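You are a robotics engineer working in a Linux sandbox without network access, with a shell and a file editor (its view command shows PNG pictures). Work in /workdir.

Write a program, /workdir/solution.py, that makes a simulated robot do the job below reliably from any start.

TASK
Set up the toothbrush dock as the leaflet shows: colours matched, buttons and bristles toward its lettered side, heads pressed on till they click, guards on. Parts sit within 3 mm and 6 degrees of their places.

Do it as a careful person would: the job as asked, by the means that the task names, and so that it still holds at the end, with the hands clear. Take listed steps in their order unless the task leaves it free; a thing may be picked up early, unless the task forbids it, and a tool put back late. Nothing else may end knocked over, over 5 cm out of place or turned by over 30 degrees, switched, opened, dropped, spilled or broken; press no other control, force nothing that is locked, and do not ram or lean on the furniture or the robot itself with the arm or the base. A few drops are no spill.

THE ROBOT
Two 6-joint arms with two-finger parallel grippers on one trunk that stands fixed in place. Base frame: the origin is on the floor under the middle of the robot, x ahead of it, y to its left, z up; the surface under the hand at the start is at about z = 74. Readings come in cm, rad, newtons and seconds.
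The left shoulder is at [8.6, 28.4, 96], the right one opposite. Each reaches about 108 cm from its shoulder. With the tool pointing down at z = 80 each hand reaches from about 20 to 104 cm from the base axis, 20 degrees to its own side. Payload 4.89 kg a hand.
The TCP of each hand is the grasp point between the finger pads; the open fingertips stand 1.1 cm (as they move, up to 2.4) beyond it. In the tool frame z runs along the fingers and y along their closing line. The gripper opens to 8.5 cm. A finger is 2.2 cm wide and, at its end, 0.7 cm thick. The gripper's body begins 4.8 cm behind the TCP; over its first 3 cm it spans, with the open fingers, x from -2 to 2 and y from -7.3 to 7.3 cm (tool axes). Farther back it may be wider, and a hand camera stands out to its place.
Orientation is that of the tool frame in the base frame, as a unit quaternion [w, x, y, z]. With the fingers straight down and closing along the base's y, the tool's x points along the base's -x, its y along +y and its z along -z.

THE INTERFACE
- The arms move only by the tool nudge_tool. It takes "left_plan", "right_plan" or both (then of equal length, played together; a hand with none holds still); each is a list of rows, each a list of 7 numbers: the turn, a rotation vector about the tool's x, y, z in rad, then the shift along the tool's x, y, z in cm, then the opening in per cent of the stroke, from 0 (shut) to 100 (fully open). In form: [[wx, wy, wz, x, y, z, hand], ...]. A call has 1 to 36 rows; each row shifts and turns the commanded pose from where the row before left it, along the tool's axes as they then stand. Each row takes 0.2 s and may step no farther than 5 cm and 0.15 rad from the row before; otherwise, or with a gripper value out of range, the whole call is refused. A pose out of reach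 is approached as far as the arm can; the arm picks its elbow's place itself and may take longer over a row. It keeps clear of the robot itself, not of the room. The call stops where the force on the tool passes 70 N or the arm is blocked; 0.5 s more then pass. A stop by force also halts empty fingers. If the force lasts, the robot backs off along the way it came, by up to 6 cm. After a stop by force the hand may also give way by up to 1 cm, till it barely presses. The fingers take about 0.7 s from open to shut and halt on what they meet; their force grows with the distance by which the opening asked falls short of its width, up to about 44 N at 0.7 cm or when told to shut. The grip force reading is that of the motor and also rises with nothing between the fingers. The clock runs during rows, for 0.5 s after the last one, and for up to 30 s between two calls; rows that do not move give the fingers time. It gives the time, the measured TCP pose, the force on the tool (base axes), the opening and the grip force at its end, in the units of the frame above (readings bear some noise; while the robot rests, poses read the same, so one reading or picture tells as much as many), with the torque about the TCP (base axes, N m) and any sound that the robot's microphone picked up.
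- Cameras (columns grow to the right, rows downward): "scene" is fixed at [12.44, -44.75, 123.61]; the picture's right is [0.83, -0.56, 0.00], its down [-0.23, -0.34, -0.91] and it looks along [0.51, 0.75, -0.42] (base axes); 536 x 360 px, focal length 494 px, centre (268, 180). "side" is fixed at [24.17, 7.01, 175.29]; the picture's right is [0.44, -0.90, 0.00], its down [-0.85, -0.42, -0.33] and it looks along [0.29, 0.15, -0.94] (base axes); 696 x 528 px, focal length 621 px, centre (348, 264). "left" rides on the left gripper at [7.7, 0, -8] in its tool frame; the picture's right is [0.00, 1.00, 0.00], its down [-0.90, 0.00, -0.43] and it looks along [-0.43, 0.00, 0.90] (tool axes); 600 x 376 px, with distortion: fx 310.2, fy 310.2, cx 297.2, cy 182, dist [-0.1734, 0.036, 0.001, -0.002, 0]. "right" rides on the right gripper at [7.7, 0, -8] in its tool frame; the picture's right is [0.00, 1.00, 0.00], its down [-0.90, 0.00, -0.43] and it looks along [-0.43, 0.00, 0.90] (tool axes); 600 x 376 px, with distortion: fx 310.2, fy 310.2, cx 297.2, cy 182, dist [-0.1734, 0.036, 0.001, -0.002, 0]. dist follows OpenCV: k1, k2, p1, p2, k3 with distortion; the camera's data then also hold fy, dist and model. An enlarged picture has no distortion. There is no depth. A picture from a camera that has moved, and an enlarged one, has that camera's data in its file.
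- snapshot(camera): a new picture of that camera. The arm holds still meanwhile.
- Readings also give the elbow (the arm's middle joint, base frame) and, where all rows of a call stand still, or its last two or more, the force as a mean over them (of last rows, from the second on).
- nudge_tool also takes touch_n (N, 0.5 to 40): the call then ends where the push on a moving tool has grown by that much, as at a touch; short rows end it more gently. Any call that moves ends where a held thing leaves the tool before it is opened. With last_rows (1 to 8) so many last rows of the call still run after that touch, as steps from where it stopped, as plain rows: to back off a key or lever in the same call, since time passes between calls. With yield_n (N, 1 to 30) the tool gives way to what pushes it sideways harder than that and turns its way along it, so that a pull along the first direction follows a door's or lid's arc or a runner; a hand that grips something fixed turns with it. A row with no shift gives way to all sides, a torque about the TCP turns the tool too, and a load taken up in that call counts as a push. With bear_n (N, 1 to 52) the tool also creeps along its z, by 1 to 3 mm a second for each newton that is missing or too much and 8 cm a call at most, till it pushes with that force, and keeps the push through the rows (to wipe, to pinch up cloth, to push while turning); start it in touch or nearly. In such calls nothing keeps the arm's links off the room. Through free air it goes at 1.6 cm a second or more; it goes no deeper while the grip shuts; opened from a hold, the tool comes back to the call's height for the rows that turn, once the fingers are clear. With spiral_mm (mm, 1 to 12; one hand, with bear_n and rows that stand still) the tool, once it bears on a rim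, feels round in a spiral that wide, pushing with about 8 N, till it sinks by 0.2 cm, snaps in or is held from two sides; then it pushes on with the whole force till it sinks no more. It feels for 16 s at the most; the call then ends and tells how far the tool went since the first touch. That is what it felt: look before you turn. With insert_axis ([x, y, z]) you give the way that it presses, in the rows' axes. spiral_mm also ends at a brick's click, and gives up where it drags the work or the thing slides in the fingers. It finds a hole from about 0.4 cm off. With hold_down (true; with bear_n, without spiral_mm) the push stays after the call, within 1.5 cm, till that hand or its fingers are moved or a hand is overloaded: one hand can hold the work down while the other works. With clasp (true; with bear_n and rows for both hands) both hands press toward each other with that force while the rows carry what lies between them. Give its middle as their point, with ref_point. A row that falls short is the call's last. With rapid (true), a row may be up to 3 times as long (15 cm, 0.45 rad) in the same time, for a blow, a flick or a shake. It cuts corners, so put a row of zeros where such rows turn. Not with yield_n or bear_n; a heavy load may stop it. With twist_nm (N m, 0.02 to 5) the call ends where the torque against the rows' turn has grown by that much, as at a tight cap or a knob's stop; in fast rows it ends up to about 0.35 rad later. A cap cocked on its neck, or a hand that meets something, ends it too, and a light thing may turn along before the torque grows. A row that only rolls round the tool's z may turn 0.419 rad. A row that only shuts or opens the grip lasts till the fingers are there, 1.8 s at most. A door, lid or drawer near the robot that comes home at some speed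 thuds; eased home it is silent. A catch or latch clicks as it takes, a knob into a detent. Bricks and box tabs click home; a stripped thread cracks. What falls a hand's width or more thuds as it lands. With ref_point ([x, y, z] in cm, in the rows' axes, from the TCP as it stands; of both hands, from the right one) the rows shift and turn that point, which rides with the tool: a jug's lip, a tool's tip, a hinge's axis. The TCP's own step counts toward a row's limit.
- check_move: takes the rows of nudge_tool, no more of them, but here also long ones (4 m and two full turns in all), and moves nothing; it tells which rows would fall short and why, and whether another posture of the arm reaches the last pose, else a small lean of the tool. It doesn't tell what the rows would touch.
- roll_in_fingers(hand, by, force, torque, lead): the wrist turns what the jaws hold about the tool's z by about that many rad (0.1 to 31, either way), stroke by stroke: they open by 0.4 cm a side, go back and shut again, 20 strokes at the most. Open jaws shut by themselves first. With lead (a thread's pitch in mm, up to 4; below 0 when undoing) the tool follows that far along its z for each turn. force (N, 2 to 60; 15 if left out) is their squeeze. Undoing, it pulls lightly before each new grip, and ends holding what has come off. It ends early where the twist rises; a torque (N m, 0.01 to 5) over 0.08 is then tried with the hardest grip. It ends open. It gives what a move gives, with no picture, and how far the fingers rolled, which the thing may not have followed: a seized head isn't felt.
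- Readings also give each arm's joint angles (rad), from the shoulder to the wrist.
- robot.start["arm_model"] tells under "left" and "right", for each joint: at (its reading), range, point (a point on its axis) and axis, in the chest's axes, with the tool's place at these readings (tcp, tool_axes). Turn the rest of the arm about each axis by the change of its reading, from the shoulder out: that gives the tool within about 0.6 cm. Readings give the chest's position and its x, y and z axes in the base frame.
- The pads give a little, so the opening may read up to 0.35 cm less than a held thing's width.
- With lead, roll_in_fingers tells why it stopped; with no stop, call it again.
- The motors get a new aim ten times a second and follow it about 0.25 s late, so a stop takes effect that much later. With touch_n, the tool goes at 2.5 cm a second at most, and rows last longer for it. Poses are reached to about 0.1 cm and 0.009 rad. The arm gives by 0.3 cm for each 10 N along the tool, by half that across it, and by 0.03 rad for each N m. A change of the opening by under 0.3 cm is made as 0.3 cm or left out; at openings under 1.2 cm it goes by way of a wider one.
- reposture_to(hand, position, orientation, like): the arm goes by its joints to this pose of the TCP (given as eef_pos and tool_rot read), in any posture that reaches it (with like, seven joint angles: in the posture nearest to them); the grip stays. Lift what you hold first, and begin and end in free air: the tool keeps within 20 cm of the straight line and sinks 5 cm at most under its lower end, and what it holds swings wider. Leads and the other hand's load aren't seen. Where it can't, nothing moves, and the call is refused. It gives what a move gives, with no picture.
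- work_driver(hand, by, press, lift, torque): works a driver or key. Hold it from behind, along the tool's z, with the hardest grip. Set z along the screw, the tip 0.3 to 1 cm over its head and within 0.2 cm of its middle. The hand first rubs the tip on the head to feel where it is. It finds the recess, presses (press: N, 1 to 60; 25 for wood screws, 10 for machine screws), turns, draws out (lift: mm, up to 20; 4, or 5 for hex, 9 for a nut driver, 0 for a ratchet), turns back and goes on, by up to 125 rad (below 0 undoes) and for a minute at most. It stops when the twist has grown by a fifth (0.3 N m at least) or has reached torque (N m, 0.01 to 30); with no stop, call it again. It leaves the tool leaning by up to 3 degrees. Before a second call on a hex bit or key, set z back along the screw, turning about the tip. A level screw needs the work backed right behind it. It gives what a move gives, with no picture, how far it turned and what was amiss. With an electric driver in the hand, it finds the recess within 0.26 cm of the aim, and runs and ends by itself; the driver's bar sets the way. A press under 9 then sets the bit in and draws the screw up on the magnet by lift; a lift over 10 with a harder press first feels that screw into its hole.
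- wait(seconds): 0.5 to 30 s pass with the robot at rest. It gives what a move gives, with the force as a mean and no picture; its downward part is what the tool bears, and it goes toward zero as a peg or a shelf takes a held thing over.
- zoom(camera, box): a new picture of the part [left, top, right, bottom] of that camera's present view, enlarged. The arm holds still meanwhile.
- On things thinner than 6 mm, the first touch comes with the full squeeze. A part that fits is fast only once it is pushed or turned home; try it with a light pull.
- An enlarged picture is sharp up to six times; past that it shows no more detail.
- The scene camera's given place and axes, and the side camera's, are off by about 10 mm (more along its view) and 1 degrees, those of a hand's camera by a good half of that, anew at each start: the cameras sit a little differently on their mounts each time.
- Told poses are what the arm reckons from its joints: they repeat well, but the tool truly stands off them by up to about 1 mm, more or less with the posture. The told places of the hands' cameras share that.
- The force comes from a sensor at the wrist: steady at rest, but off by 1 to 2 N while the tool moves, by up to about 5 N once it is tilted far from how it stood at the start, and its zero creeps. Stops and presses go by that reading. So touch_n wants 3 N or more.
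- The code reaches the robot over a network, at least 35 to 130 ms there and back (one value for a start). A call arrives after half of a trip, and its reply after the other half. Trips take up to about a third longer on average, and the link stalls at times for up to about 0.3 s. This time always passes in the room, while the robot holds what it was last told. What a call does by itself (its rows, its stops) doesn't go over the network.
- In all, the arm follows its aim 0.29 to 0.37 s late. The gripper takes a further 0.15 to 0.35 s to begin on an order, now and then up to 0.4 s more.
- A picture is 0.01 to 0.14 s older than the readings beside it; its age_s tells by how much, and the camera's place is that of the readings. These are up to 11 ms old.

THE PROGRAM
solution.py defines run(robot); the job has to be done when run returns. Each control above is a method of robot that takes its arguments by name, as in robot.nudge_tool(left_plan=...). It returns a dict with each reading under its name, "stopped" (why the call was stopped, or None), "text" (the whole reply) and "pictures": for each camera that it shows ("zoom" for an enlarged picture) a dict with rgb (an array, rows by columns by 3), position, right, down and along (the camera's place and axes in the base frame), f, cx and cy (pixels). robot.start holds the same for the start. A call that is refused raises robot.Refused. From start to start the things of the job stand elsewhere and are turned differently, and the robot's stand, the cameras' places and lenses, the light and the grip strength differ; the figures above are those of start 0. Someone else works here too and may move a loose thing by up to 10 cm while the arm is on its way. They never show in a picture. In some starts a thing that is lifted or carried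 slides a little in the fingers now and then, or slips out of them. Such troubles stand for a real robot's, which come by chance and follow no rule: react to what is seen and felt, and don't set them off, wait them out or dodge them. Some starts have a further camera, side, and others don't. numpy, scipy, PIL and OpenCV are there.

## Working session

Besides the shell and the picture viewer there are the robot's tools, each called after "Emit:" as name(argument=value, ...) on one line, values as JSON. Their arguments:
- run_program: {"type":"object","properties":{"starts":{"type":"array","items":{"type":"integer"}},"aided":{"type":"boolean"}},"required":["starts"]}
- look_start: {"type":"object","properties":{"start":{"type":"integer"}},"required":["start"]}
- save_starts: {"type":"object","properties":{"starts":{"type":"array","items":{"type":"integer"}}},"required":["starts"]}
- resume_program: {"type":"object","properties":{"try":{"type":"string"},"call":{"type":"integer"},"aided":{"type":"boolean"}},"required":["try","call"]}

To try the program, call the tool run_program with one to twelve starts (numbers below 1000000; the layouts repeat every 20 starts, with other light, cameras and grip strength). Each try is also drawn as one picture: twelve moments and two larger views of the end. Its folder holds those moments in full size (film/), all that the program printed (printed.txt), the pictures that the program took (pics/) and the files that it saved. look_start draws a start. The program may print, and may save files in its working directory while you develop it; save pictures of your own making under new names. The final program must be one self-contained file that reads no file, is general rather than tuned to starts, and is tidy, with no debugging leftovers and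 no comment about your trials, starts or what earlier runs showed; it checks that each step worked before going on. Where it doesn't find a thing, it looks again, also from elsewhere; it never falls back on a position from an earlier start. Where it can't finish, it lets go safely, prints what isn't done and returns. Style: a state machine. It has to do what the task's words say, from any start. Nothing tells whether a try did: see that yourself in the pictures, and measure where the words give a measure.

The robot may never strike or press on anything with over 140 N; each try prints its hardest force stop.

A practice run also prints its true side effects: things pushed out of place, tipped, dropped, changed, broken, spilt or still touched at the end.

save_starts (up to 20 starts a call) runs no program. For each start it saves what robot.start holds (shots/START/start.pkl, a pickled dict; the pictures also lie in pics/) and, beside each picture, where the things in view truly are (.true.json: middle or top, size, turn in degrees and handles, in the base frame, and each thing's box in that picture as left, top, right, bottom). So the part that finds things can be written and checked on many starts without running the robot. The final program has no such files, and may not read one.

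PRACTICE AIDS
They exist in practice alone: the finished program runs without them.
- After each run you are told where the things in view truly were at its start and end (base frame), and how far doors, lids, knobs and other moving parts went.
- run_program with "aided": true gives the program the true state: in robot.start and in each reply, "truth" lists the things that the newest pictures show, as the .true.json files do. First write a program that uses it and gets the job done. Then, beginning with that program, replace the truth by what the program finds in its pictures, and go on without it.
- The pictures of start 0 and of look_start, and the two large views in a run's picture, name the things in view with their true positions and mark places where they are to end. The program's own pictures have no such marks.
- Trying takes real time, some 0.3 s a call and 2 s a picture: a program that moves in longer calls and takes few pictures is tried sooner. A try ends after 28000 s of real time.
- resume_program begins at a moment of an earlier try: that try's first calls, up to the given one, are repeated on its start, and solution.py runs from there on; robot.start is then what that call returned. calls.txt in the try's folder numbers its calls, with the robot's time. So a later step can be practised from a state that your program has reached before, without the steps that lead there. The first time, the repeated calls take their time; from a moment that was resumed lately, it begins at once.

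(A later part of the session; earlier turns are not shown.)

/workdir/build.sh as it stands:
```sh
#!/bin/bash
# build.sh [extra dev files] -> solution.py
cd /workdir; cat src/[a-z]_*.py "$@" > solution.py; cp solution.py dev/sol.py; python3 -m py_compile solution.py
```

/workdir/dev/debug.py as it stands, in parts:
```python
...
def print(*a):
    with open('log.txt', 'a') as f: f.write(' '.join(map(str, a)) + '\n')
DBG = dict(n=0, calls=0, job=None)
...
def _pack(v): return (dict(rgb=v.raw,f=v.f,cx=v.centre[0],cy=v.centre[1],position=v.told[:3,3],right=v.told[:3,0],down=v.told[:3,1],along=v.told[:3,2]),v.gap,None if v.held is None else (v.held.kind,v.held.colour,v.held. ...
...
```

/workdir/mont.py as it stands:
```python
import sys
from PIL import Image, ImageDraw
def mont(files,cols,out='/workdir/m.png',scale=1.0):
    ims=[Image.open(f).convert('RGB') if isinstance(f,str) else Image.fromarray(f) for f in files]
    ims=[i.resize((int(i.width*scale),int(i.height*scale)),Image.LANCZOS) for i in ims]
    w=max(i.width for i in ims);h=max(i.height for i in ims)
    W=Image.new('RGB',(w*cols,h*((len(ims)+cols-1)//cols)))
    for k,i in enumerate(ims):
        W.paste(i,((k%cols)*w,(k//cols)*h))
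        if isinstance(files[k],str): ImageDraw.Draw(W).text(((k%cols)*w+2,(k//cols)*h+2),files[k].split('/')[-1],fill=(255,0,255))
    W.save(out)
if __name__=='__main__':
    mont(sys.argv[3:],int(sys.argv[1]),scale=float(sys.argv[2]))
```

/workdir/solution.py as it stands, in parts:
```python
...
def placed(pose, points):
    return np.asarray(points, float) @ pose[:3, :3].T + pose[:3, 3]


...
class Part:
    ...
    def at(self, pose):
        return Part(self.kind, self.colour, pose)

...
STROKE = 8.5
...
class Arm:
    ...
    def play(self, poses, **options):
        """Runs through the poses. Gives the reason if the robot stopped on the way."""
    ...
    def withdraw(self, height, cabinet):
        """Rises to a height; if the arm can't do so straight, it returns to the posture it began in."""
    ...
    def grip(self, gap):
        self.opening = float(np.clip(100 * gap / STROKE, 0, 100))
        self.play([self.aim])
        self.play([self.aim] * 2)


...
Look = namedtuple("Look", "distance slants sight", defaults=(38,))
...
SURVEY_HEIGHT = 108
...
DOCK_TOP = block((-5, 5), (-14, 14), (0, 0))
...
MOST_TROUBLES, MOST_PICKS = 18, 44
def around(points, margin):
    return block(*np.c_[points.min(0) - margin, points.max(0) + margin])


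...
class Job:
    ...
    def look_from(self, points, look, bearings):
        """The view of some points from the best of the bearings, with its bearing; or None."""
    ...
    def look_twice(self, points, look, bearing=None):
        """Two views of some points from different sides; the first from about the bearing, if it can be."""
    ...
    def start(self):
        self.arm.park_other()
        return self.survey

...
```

```bash
cd /workdir; python3 -c "
from PIL import Image
im=Image.open('runs/025_start101/film/11_4945s.png'); print(im.size)
w,h=im.size
im.crop((int(w*.22),int(h*.28),int(w*.62),int(h*.72))).resize((1000,740),Image.LANCZOS).save('m.png')
"; wc -l runs/025_start101/calls.txt; grep -n -i "left the tool" runs/025_start101/calls.txt | cut -c1-200; head -5 runs/025_start101/calls.txt | cut -c1-250; ls runs/025_start101/pics | wc -l; ls runs/025_start101/pics | tail -5; cat dev/debug.py; cat dev/lib.py
```

```text
(640, 400)
1661 runs/025_start101/calls.txt
1 2.9 s nudge_tool
2 4.3 s nudge_tool
3 7.7 s nudge_tool
4 7.8 s zoom
5 10.2 s nudge_tool
1334
994_zoom.png
996_zoom.json
996_zoom.png
999_zoom.json
999_zoom.png


# ---- development hooks
import pickle, time, os, traceback
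np.set_printoptions(precision=2, suppress=True, linewidth=200)
_LOG = []
def print(*a):
    with open('log.txt', 'a') as f: f.write(' '.join(map(str, a)) + '\n')
DBG = dict(n=0, calls=0, job=None)
def _draw(view, parts, text, **kw):
    im = np.clip(view.raw * view.eye.gains * 230, 0, 255).astype('u1').copy()
    for p in parts:
        for u in view.project(outline(p, view, .1, **kw).points):
            cv2.circle(im, (int(u[0] * 8), int(u[1] * 8)), 6, (255, 0, 0) if p.colour != 'orange' else (0, 0, 255), -1, cv2.LINE_AA, 3)
    cv2.putText(im, text, (4, 18), 0, .55, (255, 0, 255), 2); return im
def _pose(P):
    return f"{P[:3,3]} y{heading(P):.1f} t{np.degrees(np.arccos(np.clip(P[2,2],-1,1))):.1f}"
def _pack(v): return (dict(rgb=v.raw,f=v.f,cx=v.centre[0],cy=v.centre[1],position=v.told[:3,3],right=v.told[:3,0],down=v.told[:3,1],along=v.told[:3,2]),v.gap,None if v.held is None else (v.held.kind,v.held.colour,v.held.pose))
def _truth(p):
    T = [t for t in DBG.get('truth', []) if p.kind in t['name'].split()[-1]]
    if not T: return ''
    c = p.middle - (0, 0, 1.8) * np.array(p.kind == 'dock'); t = min(T, key=lambda t: norm(np.array(t['centre']) - c))
    return f" | T{np.array(t['centre'])-c} y{t['yaw']-90:.0f} t{t['tilt']}"
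def _note(tag, guess, views, m, extra, **kw):
    DBG['n'] += 1; n = DBG['n']; e = DBG['job'].eye
    print(f"   #{n} {tag} {m.part} {_pose(m.part.pose)} d{(m.part.middle-guess.middle)} e{m.edges:.2f} ev{m.evidence:.0f}{'' if (m.sure if tag == 'recognise' else m.good) else ' BAD'}{_truth(m.part)}")
    cv2.imwrite(f"f{n:03d}.jpg", np.hstack([_draw(v, [m.part], f"{n} {tag}", **kw) for v in views])[:, :, ::-1])
    pickle.dump(dict(tag=tag, guess=(guess.kind, guess.colour, guess.pose), pose=m.part.pose, views=[_pack(v) for v in views], eye=(e.mount, e.error, e.gains),
                     others=[(p.kind, p.colour, p.pose) for p in kw.get('others', ())], extra=extra), open(f"f{n:03d}.pkl", 'wb'))
_locate, _recognise = locate, recognise
def locate(guesses, views, reach, heights, play, basis=None, **o):
    import sys
    m = _locate(guesses, views, reach, heights, play, basis, **o); who = sys._getframe(1).f_code.co_name
    if who in ('approach', 'measure_seat', 'dock_at', 'review'):
        _note(who, guesses[0], views, m, (reach, heights, play, basis, o.get('above')), **o)
    return m
def recognise(guess, views, reach, heights, others):
    m = _recognise(guess, views, reach, heights, others); _note('recognise', guess, views, m, (reach, heights), others=others); return m
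class Counted:
    def __init__(s, r): s.r = r; s.start = r.start; s.Refused = r.Refused
    def __getattr__(s, k):
        def f(**kw):
            DBG['calls'] += 1; r = getattr(s.r, k)(**kw)
            if 'truth' in r and r.get('pictures'): DBG['truth'] = r['truth']
            if r.get('heard'): print('   heard', r['heard'], r['left_eef_pos'], r['left_force'])
            if r['stopped']: print('   stop', r['stopped'][:75], r['left_eef_pos'], r['left_force'])
            return r
        return f
def _save(job, name):
    b = job.bench; P = lambda p: p and (p.kind, p.colour, p.pose)
    pickle.dump(dict(state=name, done=b.done, tried=b.tried, dock=P(b.dock), table=b.table, stands=[P(s) for s in b.stands], eye=(job.eye.mount, job.eye.error, job.eye.gains, job.eye.pictures, job.eye.lens),
                     aim=job.arm.aim, opening=job.arm.opening, held=P(job.held), calibrated=job.calibrated), open(f"s{DBG['calls']:04d}.pkl", 'wb'))
def _wrap(name):
    f = getattr(Job, name)
    def g(self):
        print(f"[{DBG['calls']} t{self.arm.reply['time_s']:.0f} cpu{time.process_time():.0f}] {name}")
        if name in ('take_stock', 'recover'): _save(self, name)
        r = f(self)
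        if name == 'choose' and self.grasp: q = self.grasp; print(f"   {q.part} cost {q.cost:.1f} gap {q.gap:.1f} tool {_pose(q.tool@DOWN)} rel {(inv(q.tool)@q.part.pose)[:3,3]}")
        if name == 'pick' and self.held: print(f"   gap {self.arm.gap} held {_pose(DOWN@self.held.pose)}")
        if name == 'carry' and self.goal: print(f"   to {self.goal.socket} {_pose(self.goal.part.pose)} cost {self.goal.cost:.1f}")
        if name == 'calibrate': print('   ', untwist(self.eye.error), _pose(self.bench.dock.pose))
        if name == 'survey':
            e = self.eye; pickle.dump(([_pack(v) for v in self.overview.views], (e.mount, e.error, e.gains), self.bench.done), open(f"survey{self.counts['surveys']}.pkl", 'wb'))
        return r
    g.__name__ = name; setattr(Job, name, g)
for _n in 'start survey find_dock calibrate measure_dock take_stock choose approach pick carry insert press release put_down check review recover give_up let_down finish'.split(): _wrap(_n)
_in = in_fingers
def in_fingers(held, height, views, trusted=False):
    m, slid = _in(held, height, views, trusted); view = views[0]
    _note('SLID' if slid else 'held', held.at(view.tool @ held.pose), views, m, held.pose)
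    print('       in tool', _pose(DOWN @ inv(view.tool) @ m.part.pose)); return m, slid
_lu = Job.line_up
def _line(self, aside):
    r = _lu(self, aside); print('   seated tool', r); return r
Job.line_up = _line
def run(robot):
    job = DBG['job'] = Job(Counted(robot))
    if 'HOOK' in globals(): HOOK(job)
    job.run()
import sys,glob,pickle,time
sys.path[:0]=['/workdir','/workdir/dev']
from mont import mont
exec(''.join(open(f).read() for f in sorted(glob.glob('/workdir/src/[a-z]_*.py'))))
_src=open('/workdir/dev/collect.py').read(); exec(_src[:_src.index('def run')])
np.set_printoptions(precision=3,suppress=True,linewidth=200)
class FakeEye(Eye):
    def __init__(s): s.error=np.eye(4); s.gains=np.full(3,1/255,'f4')
def load(run):
    rec,T=pickle.load(open(glob.glob(f'/workdir/runs/{run}*/rec.pkl')[0],'rb'))
    eye=FakeEye(); V={}
    ms=[inv(r[3])@camera_pose(r[1]) for r in rec]; eye.mount=ms[0]@twist(np.mean([untwist(inv(ms[0])@m) for m in ms],0))
    for tag,pic,gap,pose,aim in rec: V.setdefault(tag,[]).append(View(pic,gap,None,eye)); V[tag][-1].aim=aim
    eye.balance(V['survey']); parts=truth_parts(T); dock=[p for p in parts if p.kind=='dock'][0]
    true=dock.pose.copy(); eye.rms=eye.calibrate(dock,V['cal']); eye.off=dock.pose@inv(true)
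    return eye,V,parts,dock
def draw(view,parts,text='',**kw):
    im=np.clip(view.raw*view.eye.gains*230,0,255).astype('u1').copy()
    for p in parts:
        l=outline(p,view,.1,**kw)
        for u in view.project(l.points): cv2.circle(im,(int(u[0]*8),int(u[1]*8)),8,(255,0,0) if p.colour!='orange' else (0,0,255),-1,cv2.LINE_AA,3)
    cv2.putText(im,text,(4,18),0,.6,(255,0,255),2); return im
def unpack(vs,e):
    eye=FakeEye(); eye.mount,eye.error,eye.gains=e[:3]
    return eye,[View(p,g,None if h is None else Part(*h),eye) for p,g,h in vs]
def fit(run,n):
    d=pickle.load(open(glob.glob(f'/workdir/runs/{run}*/f{n:03d}.pkl')[0],'rb'))
    d['eye'],d['views']=unpack(d['views'],d['eye']); d['guess']=Part(*d['guess']); d['others']=[Part(*o) for o in d['others']]; d['part']=d['guess'].at(d['pose']); return d
def pstr(P): return f"{P[:3,3]} y{heading(P):.1f} t{np.degrees(np.arccos(np.clip(P[2,2],-1,1))):.1f}"
def survey(run,n):
    vs,e,done=pickle.load(open(glob.glob(f'/workdir/runs/{run}*/survey{n}.pkl')[0],'rb'))
    eye,views=unpack(vs,e); s=Survey(views); b=Bench(); b.done=done; b.dock=s.docks()[0]; return s,b
def state(run,call):
    f=[f for f in sorted(glob.glob(f'/workdir/runs/{run}*/s0*.pkl')) if int(f[-8:-4])<=call][-1]; return pickle.load(open(f,'rb'))
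def bench_at(run,n,call):
    st=state(run,call); vs,e,_=pickle.load(open(glob.glob(f'/workdir/runs/{run}*/survey{n}.pkl')[0],'rb')); eye,views=unpack(vs,e)
    b=Bench(); b.done,b.tried,b.dock,b.table=set(st['done']),set(st['tried']),Part(*st['dock']),st['table']; b.stands=[Part(*s) for s in st['stands']]; b.cabinet=b.dock.pose[0,3]+21
    b.chart(Survey(views)); return b
import json
def zooms(run):
    r=sorted(glob.glob(f'/workdir/runs/{run}*'))[0]; out=[]
    for f in sorted(glob.glob(r+'/pics/*_zoom.json'),key=lambda f:int(f.split('/')[-1].split('_')[0]))[:31]:
        p=json.load(open(f)); p['rgb']=cv2.imread(f[:-4]+'png')[:,:,::-1].copy(); out.append(p)
    return out
def calset(run,second=False):
    P=zooms(run); st=pickle.load(open(sorted(glob.glob(sorted(glob.glob(f'/workdir/runs/{run}*'))[0]+'/s0*.pkl'))[-1],'rb')); eye=FakeEye(); eye.mount=st['eye'][0]
    V=[View(p,8.5,None,eye) for p in P]; V=V[15:] if second else V; eye.balance(V[:8]); return eye,Survey(V[:8]),V[8:15]
```

View /workdir/m.png

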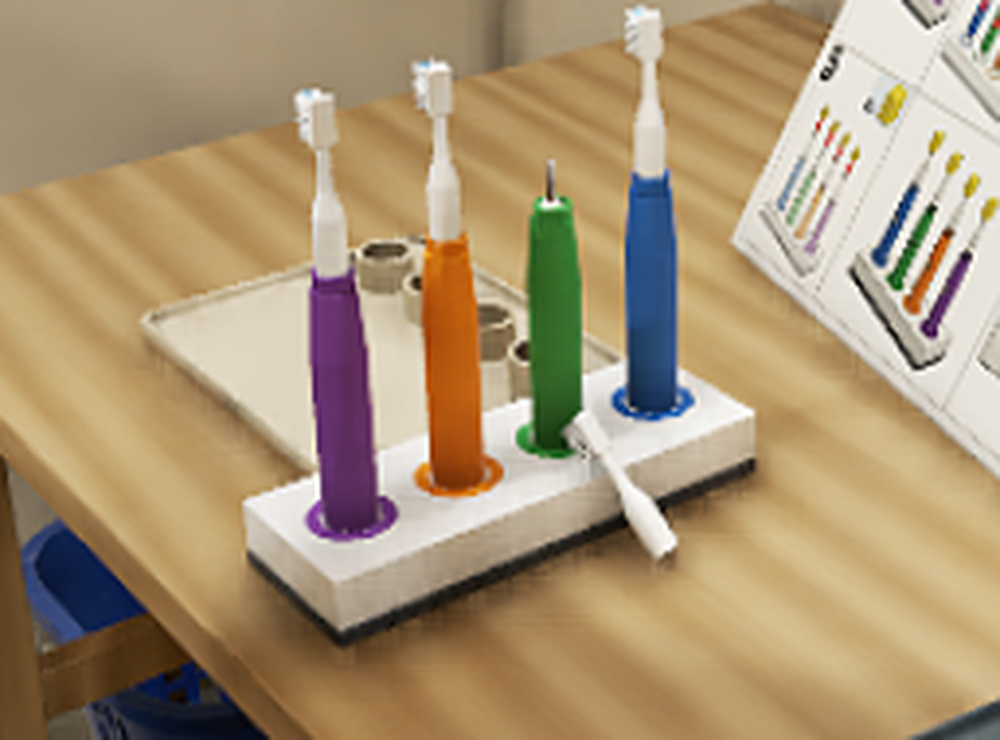

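```bash
cd /workdir; grep -H -B3 "stop.*left the tool" runs/*/log.txt | grep -v "^--" | cut -c1-190 | grep -E "stop|\] (carry|pick|insert|put_down)" | awk '{print}' | sed 's/runs\///; s/log.txt//; s/(left hand): the held thing left the tool; the commanded pos//' | head -90; cat dev/inject.py
```

```text
022_start32/-[442 t1001 cpu129] carry
022_start32/:   stop stopped in row 7 (left hand): the held thing left the tool; the commanded p [62.0, 40.14, 97.94] [0.6, 0.1, 0.2]
022_start32/:carry: stopped in row 7 e is now the measured one
022_start37/-[61 t153 cpu22] carry
022_start37/:   stop stopped in row 8 (left hand): the held thing left the tool; the commanded p [67.3, 40.44, 108.0] [0.4, -0.2, -0.4]
022_start37/:carry: stopped in row 8 e is now the measured one
022_start37/-[485 t1120 cpu116] pick
022_start37/:   stop stopped in row 8 (left hand): the held thing left the tool; the commanded p [69.64, -8.08, 85.47] [-0.3, -0.3, -1.0]
022_start37/:pick: stopped in row 8 e is now the measured one
023_start19/-[107 t320 cpu217] pick
023_start19/:   stop stopped in row 5 (left hand): the held thing left the tool; the commanded p [67.85, 55.27, 94.71] [0.0, 0.0, -0.4]
023_start19/:pick: stopped in row 5 e is now the measured one
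023_start19/-[605 t1551 cpu303] pick
023_start19/:   stop stopped in row 8 (left hand): the held thing left the tool; the commanded p [62.58, 0.86, 80.96] [-0.2, 0.2, -0.5]
023_start19/:pick: stopped in row 8 e is now the measured one
023_start25/-[472 t1304 cpu240] carry
023_start25/:   stop stopped in row 15 (left hand): the held thing left the tool; the commanded  [65.66, -9.56, 104.16] [0.5, -0.6, 0.9]
023_start25/:carry: stopped in row 15 e is now the measured one
023_start28/-[139 t456 cpu178] carry
023_start28/:   stop stopped in row 11 (left hand): the held thing left the tool; the commanded  [62.85, 24.77, 107.96] [0.5, 1.2, 0.6]
023_start28/:carry: stopped in row 11 e is now the measured one
023_start30/-[220 t642 cpu214] carry
023_start30/:   stop stopped in row 12 (left hand): the held thing left the tool; the commanded  [57.59, 39.0, 98.03] [0.4, 0.6, 0.6]
023_start30/:carry: stopped in row 12 e is now the measured one
024_start29/-[509 t1167 cpu124] carry
024_start29/:   stop stopped in row 9 (left hand): the held thing left the tool; the commanded p [67.08, -11.25, 103.94] [0.2, -0.1, 0.0]
024_start29/:carry: stopped in row 9 e is now the measured one
024_start32/-[216 t534 cpu73] carry
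024_start32/:   stop stopped in row 6 (left hand): the held thing left the tool; the commanded p [59.19, 46.21, 97.5] [0.0, 0.0, -0.5]
024_start32/:carry: stopped in row 6 e is now the measured one


def HOOK(job):
    seed = int(abs(sum(job.robot.start['left_joint angles'])) * 1000) + int(job.robot.start['pictures']['scene']['rgb'][::50, ::50].sum())
    rng = np.random.default_rng(seed); arm = job.arm; play = arm.play
    plan = {k: (int(rng.integers(4)), rng.uniform(0, 1)) for k in INJECT}; print('   inject plan', plan)
    def hooked(poses, **o):
        import sys
        names = [sys._getframe(i).f_code.co_name for i in (1, 2, 3)]
        h = job.held
        if h and h.kind in plan and names == ['move', 'go', 'carry'] and sum(k == h.kind for k, _ in job.bench.done) >= plan[h.kind][0]:
            share = plan.pop(h.kind)[1]; n = max(int(share * len(poses)), 1)
            play(poses[:n], **o); print('   INJECTED drop of', h, 'at', h.at(arm.pose @ h.pose).middle)
            arm.opening = 100 * (arm.gap + 0.6) / STROKE
            play((list(poses[n:n + 4]) + [poses[-1]] * 4)[:4]); arm.grip(0)
            return 'the held thing left the tool (injected)'
        return play(poses, **o)
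    arm.play = hooked
INJECT = ('handle', 'ring', 'head', 'guard')
```

```bash
cd /workdir; ls dev; ls dev/*res* 2>/dev/null && cat dev/*res*; python3 - <<'E'
import re
L=open('/workdir/runs/025_start101/calls.txt').read().split('\n')
# find survey patterns: 8 alternating nudge/zoom
for l in L[380:620]:
    print(l[:60],end=' | ')
E
```

```text
base.py
cal.py
col.py
collect.py
debug.py
dims.py
e1.py
e2.py
e3.py
e4.py
e5.py
e6.py
e7.py
ed.py
f.sh
inject.py
lib.py
ortho.py
s.py
sol.py
stats.py
t1.py
t10.py
t11.py
t12.py
t13.py
t14.py
t15.py
t16.py
t17.py
t18.py
t19.py
t2.py
t20.py
t21.py
t22.py
t23.py
t24.py
t25.py
t3.py
t4.py
t5.py
t6.py
t7.py
t8.py
t9.py
x1.py
381 869.7 s zoom | 382 874.7 s nudge_tool | 383 875.9 s nudge_tool | 384 877.0 s nudge_tool | 385 878.2 s nudge_tool | 386 879.3 s nudge_tool | 387 880.5 s nudge_tool | 388 881.6 s nudge_tool | 389 882.8 s nudge_tool | 390 883.9 s nudge_tool | 391 885.7 s nudge_tool | 392 887.0 s nudge_tool | 393 888.2 s nudge_tool | 394 890.0 s nudge_tool | 395 891.2 s nudge_tool | 396 892.4 s nudge_tool | 397 898.9 s nudge_tool | 398 905.7 s nudge_tool | 399 905.9 s zoom | 400 907.1 s nudge_tool | 401 910.1 s nudge_tool | 402 911.6 s nudge_tool | 403 912.8 s nudge_tool | 404 912.9 s zoom | 405 915.3 s nudge_tool | 406 916.6 s nudge_tool | 407 924.5 s nudge_tool | 408 928.0 s nudge_tool | 409 928.2 s zoom | 410 929.5 s nudge_tool | 411 929.7 s zoom | 412 934.2 s nudge_tool | 413 935.4 s nudge_tool | 414 936.5 s nudge_tool | 415 937.7 s nudge_tool | 416 938.9 s nudge_tool | 417 940.1 s nudge_tool | 418 941.2 s nudge_tool | 419 942.4 s nudge_tool | 420 943.5 s nudge_tool | 421 944.7 s nudge_tool | 422 945.8 s nudge_tool | 423 947.0 s nudge_tool | 424 948.8 s nudge_tool | 425 950.1 s nudge_tool | 426 951.5 s nudge_tool | 427 953.2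 s nudge_tool | 428 954.4 s nudge_tool | 429 955.5 s nudge_tool | 430 962.6 s nudge_tool | 431 969.5 s nudge_tool | 432 969.6 s zoom | 433 970.8 s nudge_tool | 434 973.8 s nudge_tool | 435 975.3 s nudge_tool | 436 976.5 s nudge_tool | 437 976.6 s zoom | 438 979.0 s nudge_tool | 439 980.3 s nudge_tool | 440 987.2 s nudge_tool | 441 988.2 s nudge_tool | 442 989.4 s nudge_tool | 443 990.9 s nudge_tool | 444 992.1 s nudge_tool | 445 993.2 s nudge_tool | 446 996.8 s nudge_tool | 447 997.0 s zoom | 448 999.5 s nudge_tool | 449 999.7 s zoom | 450 1002.5 s nudge_tool | 451 1002.6 s zoom | 452 1005.2 s nudge_tool | 453 1005.3 s zoom | 454 1007.5 s nudge_tool | 455 1007.6 s zoom | 456 1010.0 s nudge_tool | 457 1010.1 s zoom | 458 1012.7 s nudge_tool | 459 1012.9 s zoom | 460 1015.2 s nudge_tool | 461 1015.4 s zoom | 462 1021.9 s nudge_tool | 463 1022.1 s zoom | 464 1028.9 s nudge_tool | 465 1029.1 s zoom | 466 1039.4 s nudge_tool | 467 1039.6 s zoom | 468 1047.8 s nudge_tool | 469 1048.8 s nudge_tool | 470 1049.0 s zoom | 471 1059.8 s nudge_tool | 472 1061.5 s nudge_tool | 473 1061.7 s zoom | 474 1069.7 s nudge_tool | 475 1072.1 s nudge_tool | 476 1072.2 s zoom | 477 1082.2 s nudge_tool | 478 1086.9 s nudge_tool | 479 1087.0 s zoom | 480 1095.1 s nudge_tool | 481 1097.5 s nudge_tool | 482 1097.6 s zoom | 483 1106.5 s nudge_tool | 484 1106.7 s zoom | 485 1110.5 s nudge_tool | 486 1110.7 s zoom | 487 1123.8 s nudge_tool | 488 1123.9 s zoom | 489 1128.1 s nudge_tool | 490 1128.3 s zoom | 491 1136.6 s nudge_tool | 492 1136.7 s zoom | 493 1142.5 s nudge_tool | 494 1142.7 s zoom | 495 1148.1 s nudge_tool | 496 1148.2 s zoom | 497 1163.7 s nudge_tool | 498 1163.9 s zoom | 499 1167.7 s nudge_tool | 500 1167.8 s zoom | 501 1186.3 s nudge_tool | 502 1186.5 s zoom | 503 1191.9 s nudge_tool |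 504 1192.0 s zoom | 505 1201.0 s nudge_tool | 506 1202.1 s nudge_tool | 507 1207.8 s nudge_tool | 508 1208.0 s zoom | 509 1209.2 s nudge_tool | 510 1212.2 s nudge_tool | 511 1213.7 s nudge_tool | 512 1214.8 s nudge_tool | 513 1215.0 s zoom | 514 1217.4 s nudge_tool | 515 1218.7 s nudge_tool | 516 1226.7 s nudge_tool | 517 1227.9 s nudge_tool | 518 1231.5 s nudge_tool | 519 1231.6 s zoom | 520 1233.0 s nudge_tool | 521 1233.2 s zoom | 522 1237.7 s nudge_tool | 523 1238.8 s nudge_tool | 524 1240.0 s nudge_tool | 525 1241.2 s nudge_tool | 526 1242.3 s nudge_tool | 527 1243.5 s nudge_tool | 528 1244.7 s nudge_tool | 529 1245.8 s nudge_tool | 530 1247.0 s nudge_tool | 531 1248.1 s nudge_tool | 532 1249.3 s nudge_tool | 533 1250.4 s nudge_tool | 534 1251.6 s nudge_tool | 535 1253.3 s nudge_tool | 536 1254.7 s nudge_tool | 537 1255.9 s nudge_tool | 538 1257.7 s nudge_tool | 539 1259.5 s nudge_tool | 540 1267.2 s nudge_tool | 541 1267.4 s zoom | 542 1269.8 s nudge_tool | 543 1269.9 s zoom | 544 1272.5 s nudge_tool | 545 1272.6 s zoom | 546 1275.4 s nudge_tool | 547 1275.5 s zoom | 548 1277.5 s nudge_tool | 549 1277.7 s zoom | 550 1280.2 s nudge_tool | 551 1280.4 s zoom | 552 1282.8 s nudge_tool | 553 1282.9 s zoom | 554 1285.2 s nudge_tool | 555 1285.4 s zoom | 556 1290.9 s nudge_tool | 557 1291.0 s zoom | 558 1297.9 s nudge_tool | 559 1298.0 s zoom | 560 1307.5 s nudge_tool | 561 1307.7 s zoom | 562 1311.1 s nudge_tool | 563 1311.2 s zoom | 564 1320.1 s nudge_tool | 565 1320.2 s zoom | 566 1324.3 s nudge_tool | 567 1324.4 s zoom | 568 1335.4 s nudge_tool | 569 1337.7 s nudge_tool | 570 1337.9 s zoom | 571 1341.8 s nudge_tool | 572 1341.9 s zoom | 573 1355.0 s nudge_tool | 574 1355.2 s zoom | 575 1363.2 s nudge_tool | 576 1365.4 s nudge_tool | 577 1365.5 s zoom | 578 1375.1 s nudge_tool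 | 579 1375.2 s zoom | 580 1379.0 s nudge_tool | 581 1379.2 s zoom | 582 1397.5 s nudge_tool | 583 1397.6 s zoom | 584 1402.9 s nudge_tool | 585 1403.0 s zoom | 586 1413.0 s nudge_tool | 587 1415.1 s nudge_tool | 588 1415.3 s zoom | 589 1419.5 s nudge_tool | 590 1419.6 s zoom | 591 1426.5 s nudge_tool | 592 1426.6 s zoom | 593 1430.7 s nudge_tool | 594 1430.9 s zoom | 595 1441.8 s nudge_tool | 596 1442.8 s nudge_tool | 597 1443.0 s zoom | 598 1446.8 s nudge_tool | 599 1446.9 s zoom | 600 1464.5 s nudge_tool | 601 1465.7 s nudge_tool | 602 1465.8 s zoom | 603 1469.6 s nudge_tool | 604 1469.8 s zoom | 605 1484.5 s nudge_tool | 606 1486.3 s nudge_tool | 607 1489.2 s nudge_tool | 608 1489.6 s zoom | 609 1491.9 s nudge_tool | 610 1492.0 s zoom | 611 1494.8 s nudge_tool | 612 1495.0 s zoom | 613 1497.7 s nudge_tool | 614 1497.9 s zoom | 615 1500.0 s nudge_tool | 616 1500.1 s zoom | 617 1502.7 s nudge_tool | 618 1502.9 s zoom | 619 1505.4 s nudge_tool | 620 1505.6 s zoom | 
```

```bash
cd /workdir; cat dev/x1.py | head -60; grep -l "s0" dev/*.py; ls runs/024_start33/ | grep -v "^f[0-9]" | tr '\n' ' '; grep -n "take_stock\|recover" runs/024_start33/log.txt | tr '\n' ' '
```

```text
def run(robot):
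    np.set_printoptions(precision=2, suppress=True)
    arm = Arm(robot); home = arm.pose; arm.park_other()
    def show(t):
        r = arm.reply; print(t, 'aim', arm.aim[:3,3], 'pose', arm.pose[:3,3], 'ang', np.degrees(norm(untwist(inv(arm.aim)@arm.pose)[3:])).round(1), r['stopped'], '||', r['text'][:r['text'].index('time_s')].replace('\n',' | '), '||', r['text'][-150:].replace('\n',' | '), list(r)[-6:] if t=='far' else '')
    arm.play(between(arm.aim, shift(0, 75, 0) @ arm.aim, 3)); show('far')
    arm.play([arm.aim]); show('still')
    arm.play(between(arm.aim, shift(0, -10, 0) @ arm.aim, 3)); show('back10')
    arm.reply = robot.reposture_to(hand='left', position=robot.start['left_eef_pos'], orientation=robot.start['left_tool_rot'], like=robot.start['left_joint angles']); arm.aim = arm.pose; show('repost')
    arm.play(between(arm.aim, shift(49.5,15.6,104) @ turn('z', 113.8) @ DOWN, 3)); show('over')
    for a in (60, 110):
        g = shift(49.5,15.6,104) @ turn('z', 113.8) @ turn('y', a) @ DOWN; print(posture(g[None])[:2])
        arm.play(between(arm.aim, g, 3)); show(f'lean {a}')
    arm.play([arm.aim]); show('still')
    arm.reply = robot.reposture_to(hand='left', position=robot.start['left_eef_pos'], orientation=robot.start['left_tool_rot'], like=robot.start['left_joint angles']); arm.aim = arm.pose; show('repost')
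dev/lib.py
dev/t17.py
dev/t18.py
dev/t22.py
calls.txt film film.png log.txt pics printed.txt s0033.pkl s0077.pkl s0103.pkl s0129.pkl s0155.pkl s0195.pkl s0220.pkl s0245.pkl s0268.pkl s0318.pkl s0350.pkl s0380.pkl s0414.pkl s0455.pkl s0483.pkl s0508.pkl s0525.pkl s0553.pkl solution.py survey1.pkl 5:[33 t75 cpu16] take_stock 29:[77 t211 cpu28] take_stock 49:[103 t278 cpu31] take_stock 69:[129 t345 cpu35] take_stock 89:[155 t411 cpu38] take_stock 113:[195 t498 cpu52] take_stock 133:[220 t554 cpu61] take_stock 153:[245 t611 cpu67] take_stock 170:[268 t665 cpu71] take_stock 200:[318 t779 cpu82] take_stock 217:[350 t843 cpu83] take_stock 237:[380 t906 cpu84] take_stock 257:[414 t974 cpu85] take_stock 279:[455 t1064 cpu99] take_stock 301:[483 t1129 cpu106] take_stock 321:[508 t1186 cpu111] take_stock 332:[525 t1237 cpu115] take_stock 353:[553 t1287 cpu120] take_stock 
```

```bash
cd /workdir; cat > dev/lab1.py <<'E'


def HOOK(job):
    global MOST_TROUBLES
    seed = int(abs(sum(job.robot.start['left_joint angles'])) * 1000) + int(job.robot.start['pictures']['scene']['rgb'][::50, ::50].sum())
    rng = np.random.default_rng(seed); arm = job.arm; play = arm.play; L = dict(n=0, shown=False)
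    class Dropped(Exception): pass
    def hooked(poses, **o):
        import sys
        names = [sys._getframe(i).f_code.co_name for i in (1, 2, 3)]
        h = job.held
        if h and h.kind == 'head' and names == ['move', 'go', 'carry'] and L['n'] < 4:
            D = job.bench.dock.pose
            near = [n for n, p in enumerate(poses) if (abs(placed(inv(D), p[:3, 3])[:2]) < (8, 15)).all()]
            if near and (o or rng.uniform() < 0.75):
                n = max(int(rng.choice(near)), 1); L['n'] += 1
                play(poses[:n], **o); print('   INJECTED drop of', h, 'at', placed(inv(D), h.at(arm.pose @ h.pose).middle))
                arm.opening = 100 * (arm.gap + 0.6) / STROKE
                play((list(poses[n:n + 4]) + [poses[-1]] * 4)[:4]); arm.grip(0)
                raise Dropped()
        return play(poses, **o)
    arm.play = hooked
    carry0, find0, stock0 = job.carry, job.find_dock, job.take_stock
    def carry():
        try: return carry0()
        except Dropped:
            job.bench.held = None; arm.grip(3); arm.withdraw(SURVEY_HEIGHT, job.bench.cabinet)
            if job.bench.loose and L['n'] < 4: return job.choose
            L['n'] = 4; globals()['MOST_TROUBLES'] = job.counts['troubles'] + 4
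            return job.recover
    def find_dock():
        r = find0()
        if L['n'] == 4 and not L['shown']:
            L['shown'] = True; b = job.bench; seen = {}
            job.look_from(placed(b.dock.pose, DOCK_TOP), Look(40, (10,)), np.r_[0:360:30])
            for k, t in enumerate([t for t in DBG['truth'] if 'head' in t['name']]):
                c = np.array(t['centre']); print('   HEAD', k, t, 'in dock', placed(inv(b.dock.pose), c))
                views = job.look_twice(around(c[None], 5), Look(28, (30, 20, 40), 17)); e = job.eye
                pickle.dump(dict(truth=t, views=[_pack(v) for v in views], eye=(e.mount, e.error, e.gains), dock=b.dock.pose), open(f'head{k}.pkl', 'wb'))
        return r
    def take_stock():
        return job.finish if job.bench.step == 'guard' else stock0()
    job.carry, job.find_dock, job.take_stock = carry, find_dock, take_stock
E
./build.sh dev/debug.py dev/lab1.py; tail -3 dev/debug.py
```

```text
    job = DBG['job'] = Job(Counted(robot))
    if 'HOOK' in globals(): HOOK(job)
    job.run()
```

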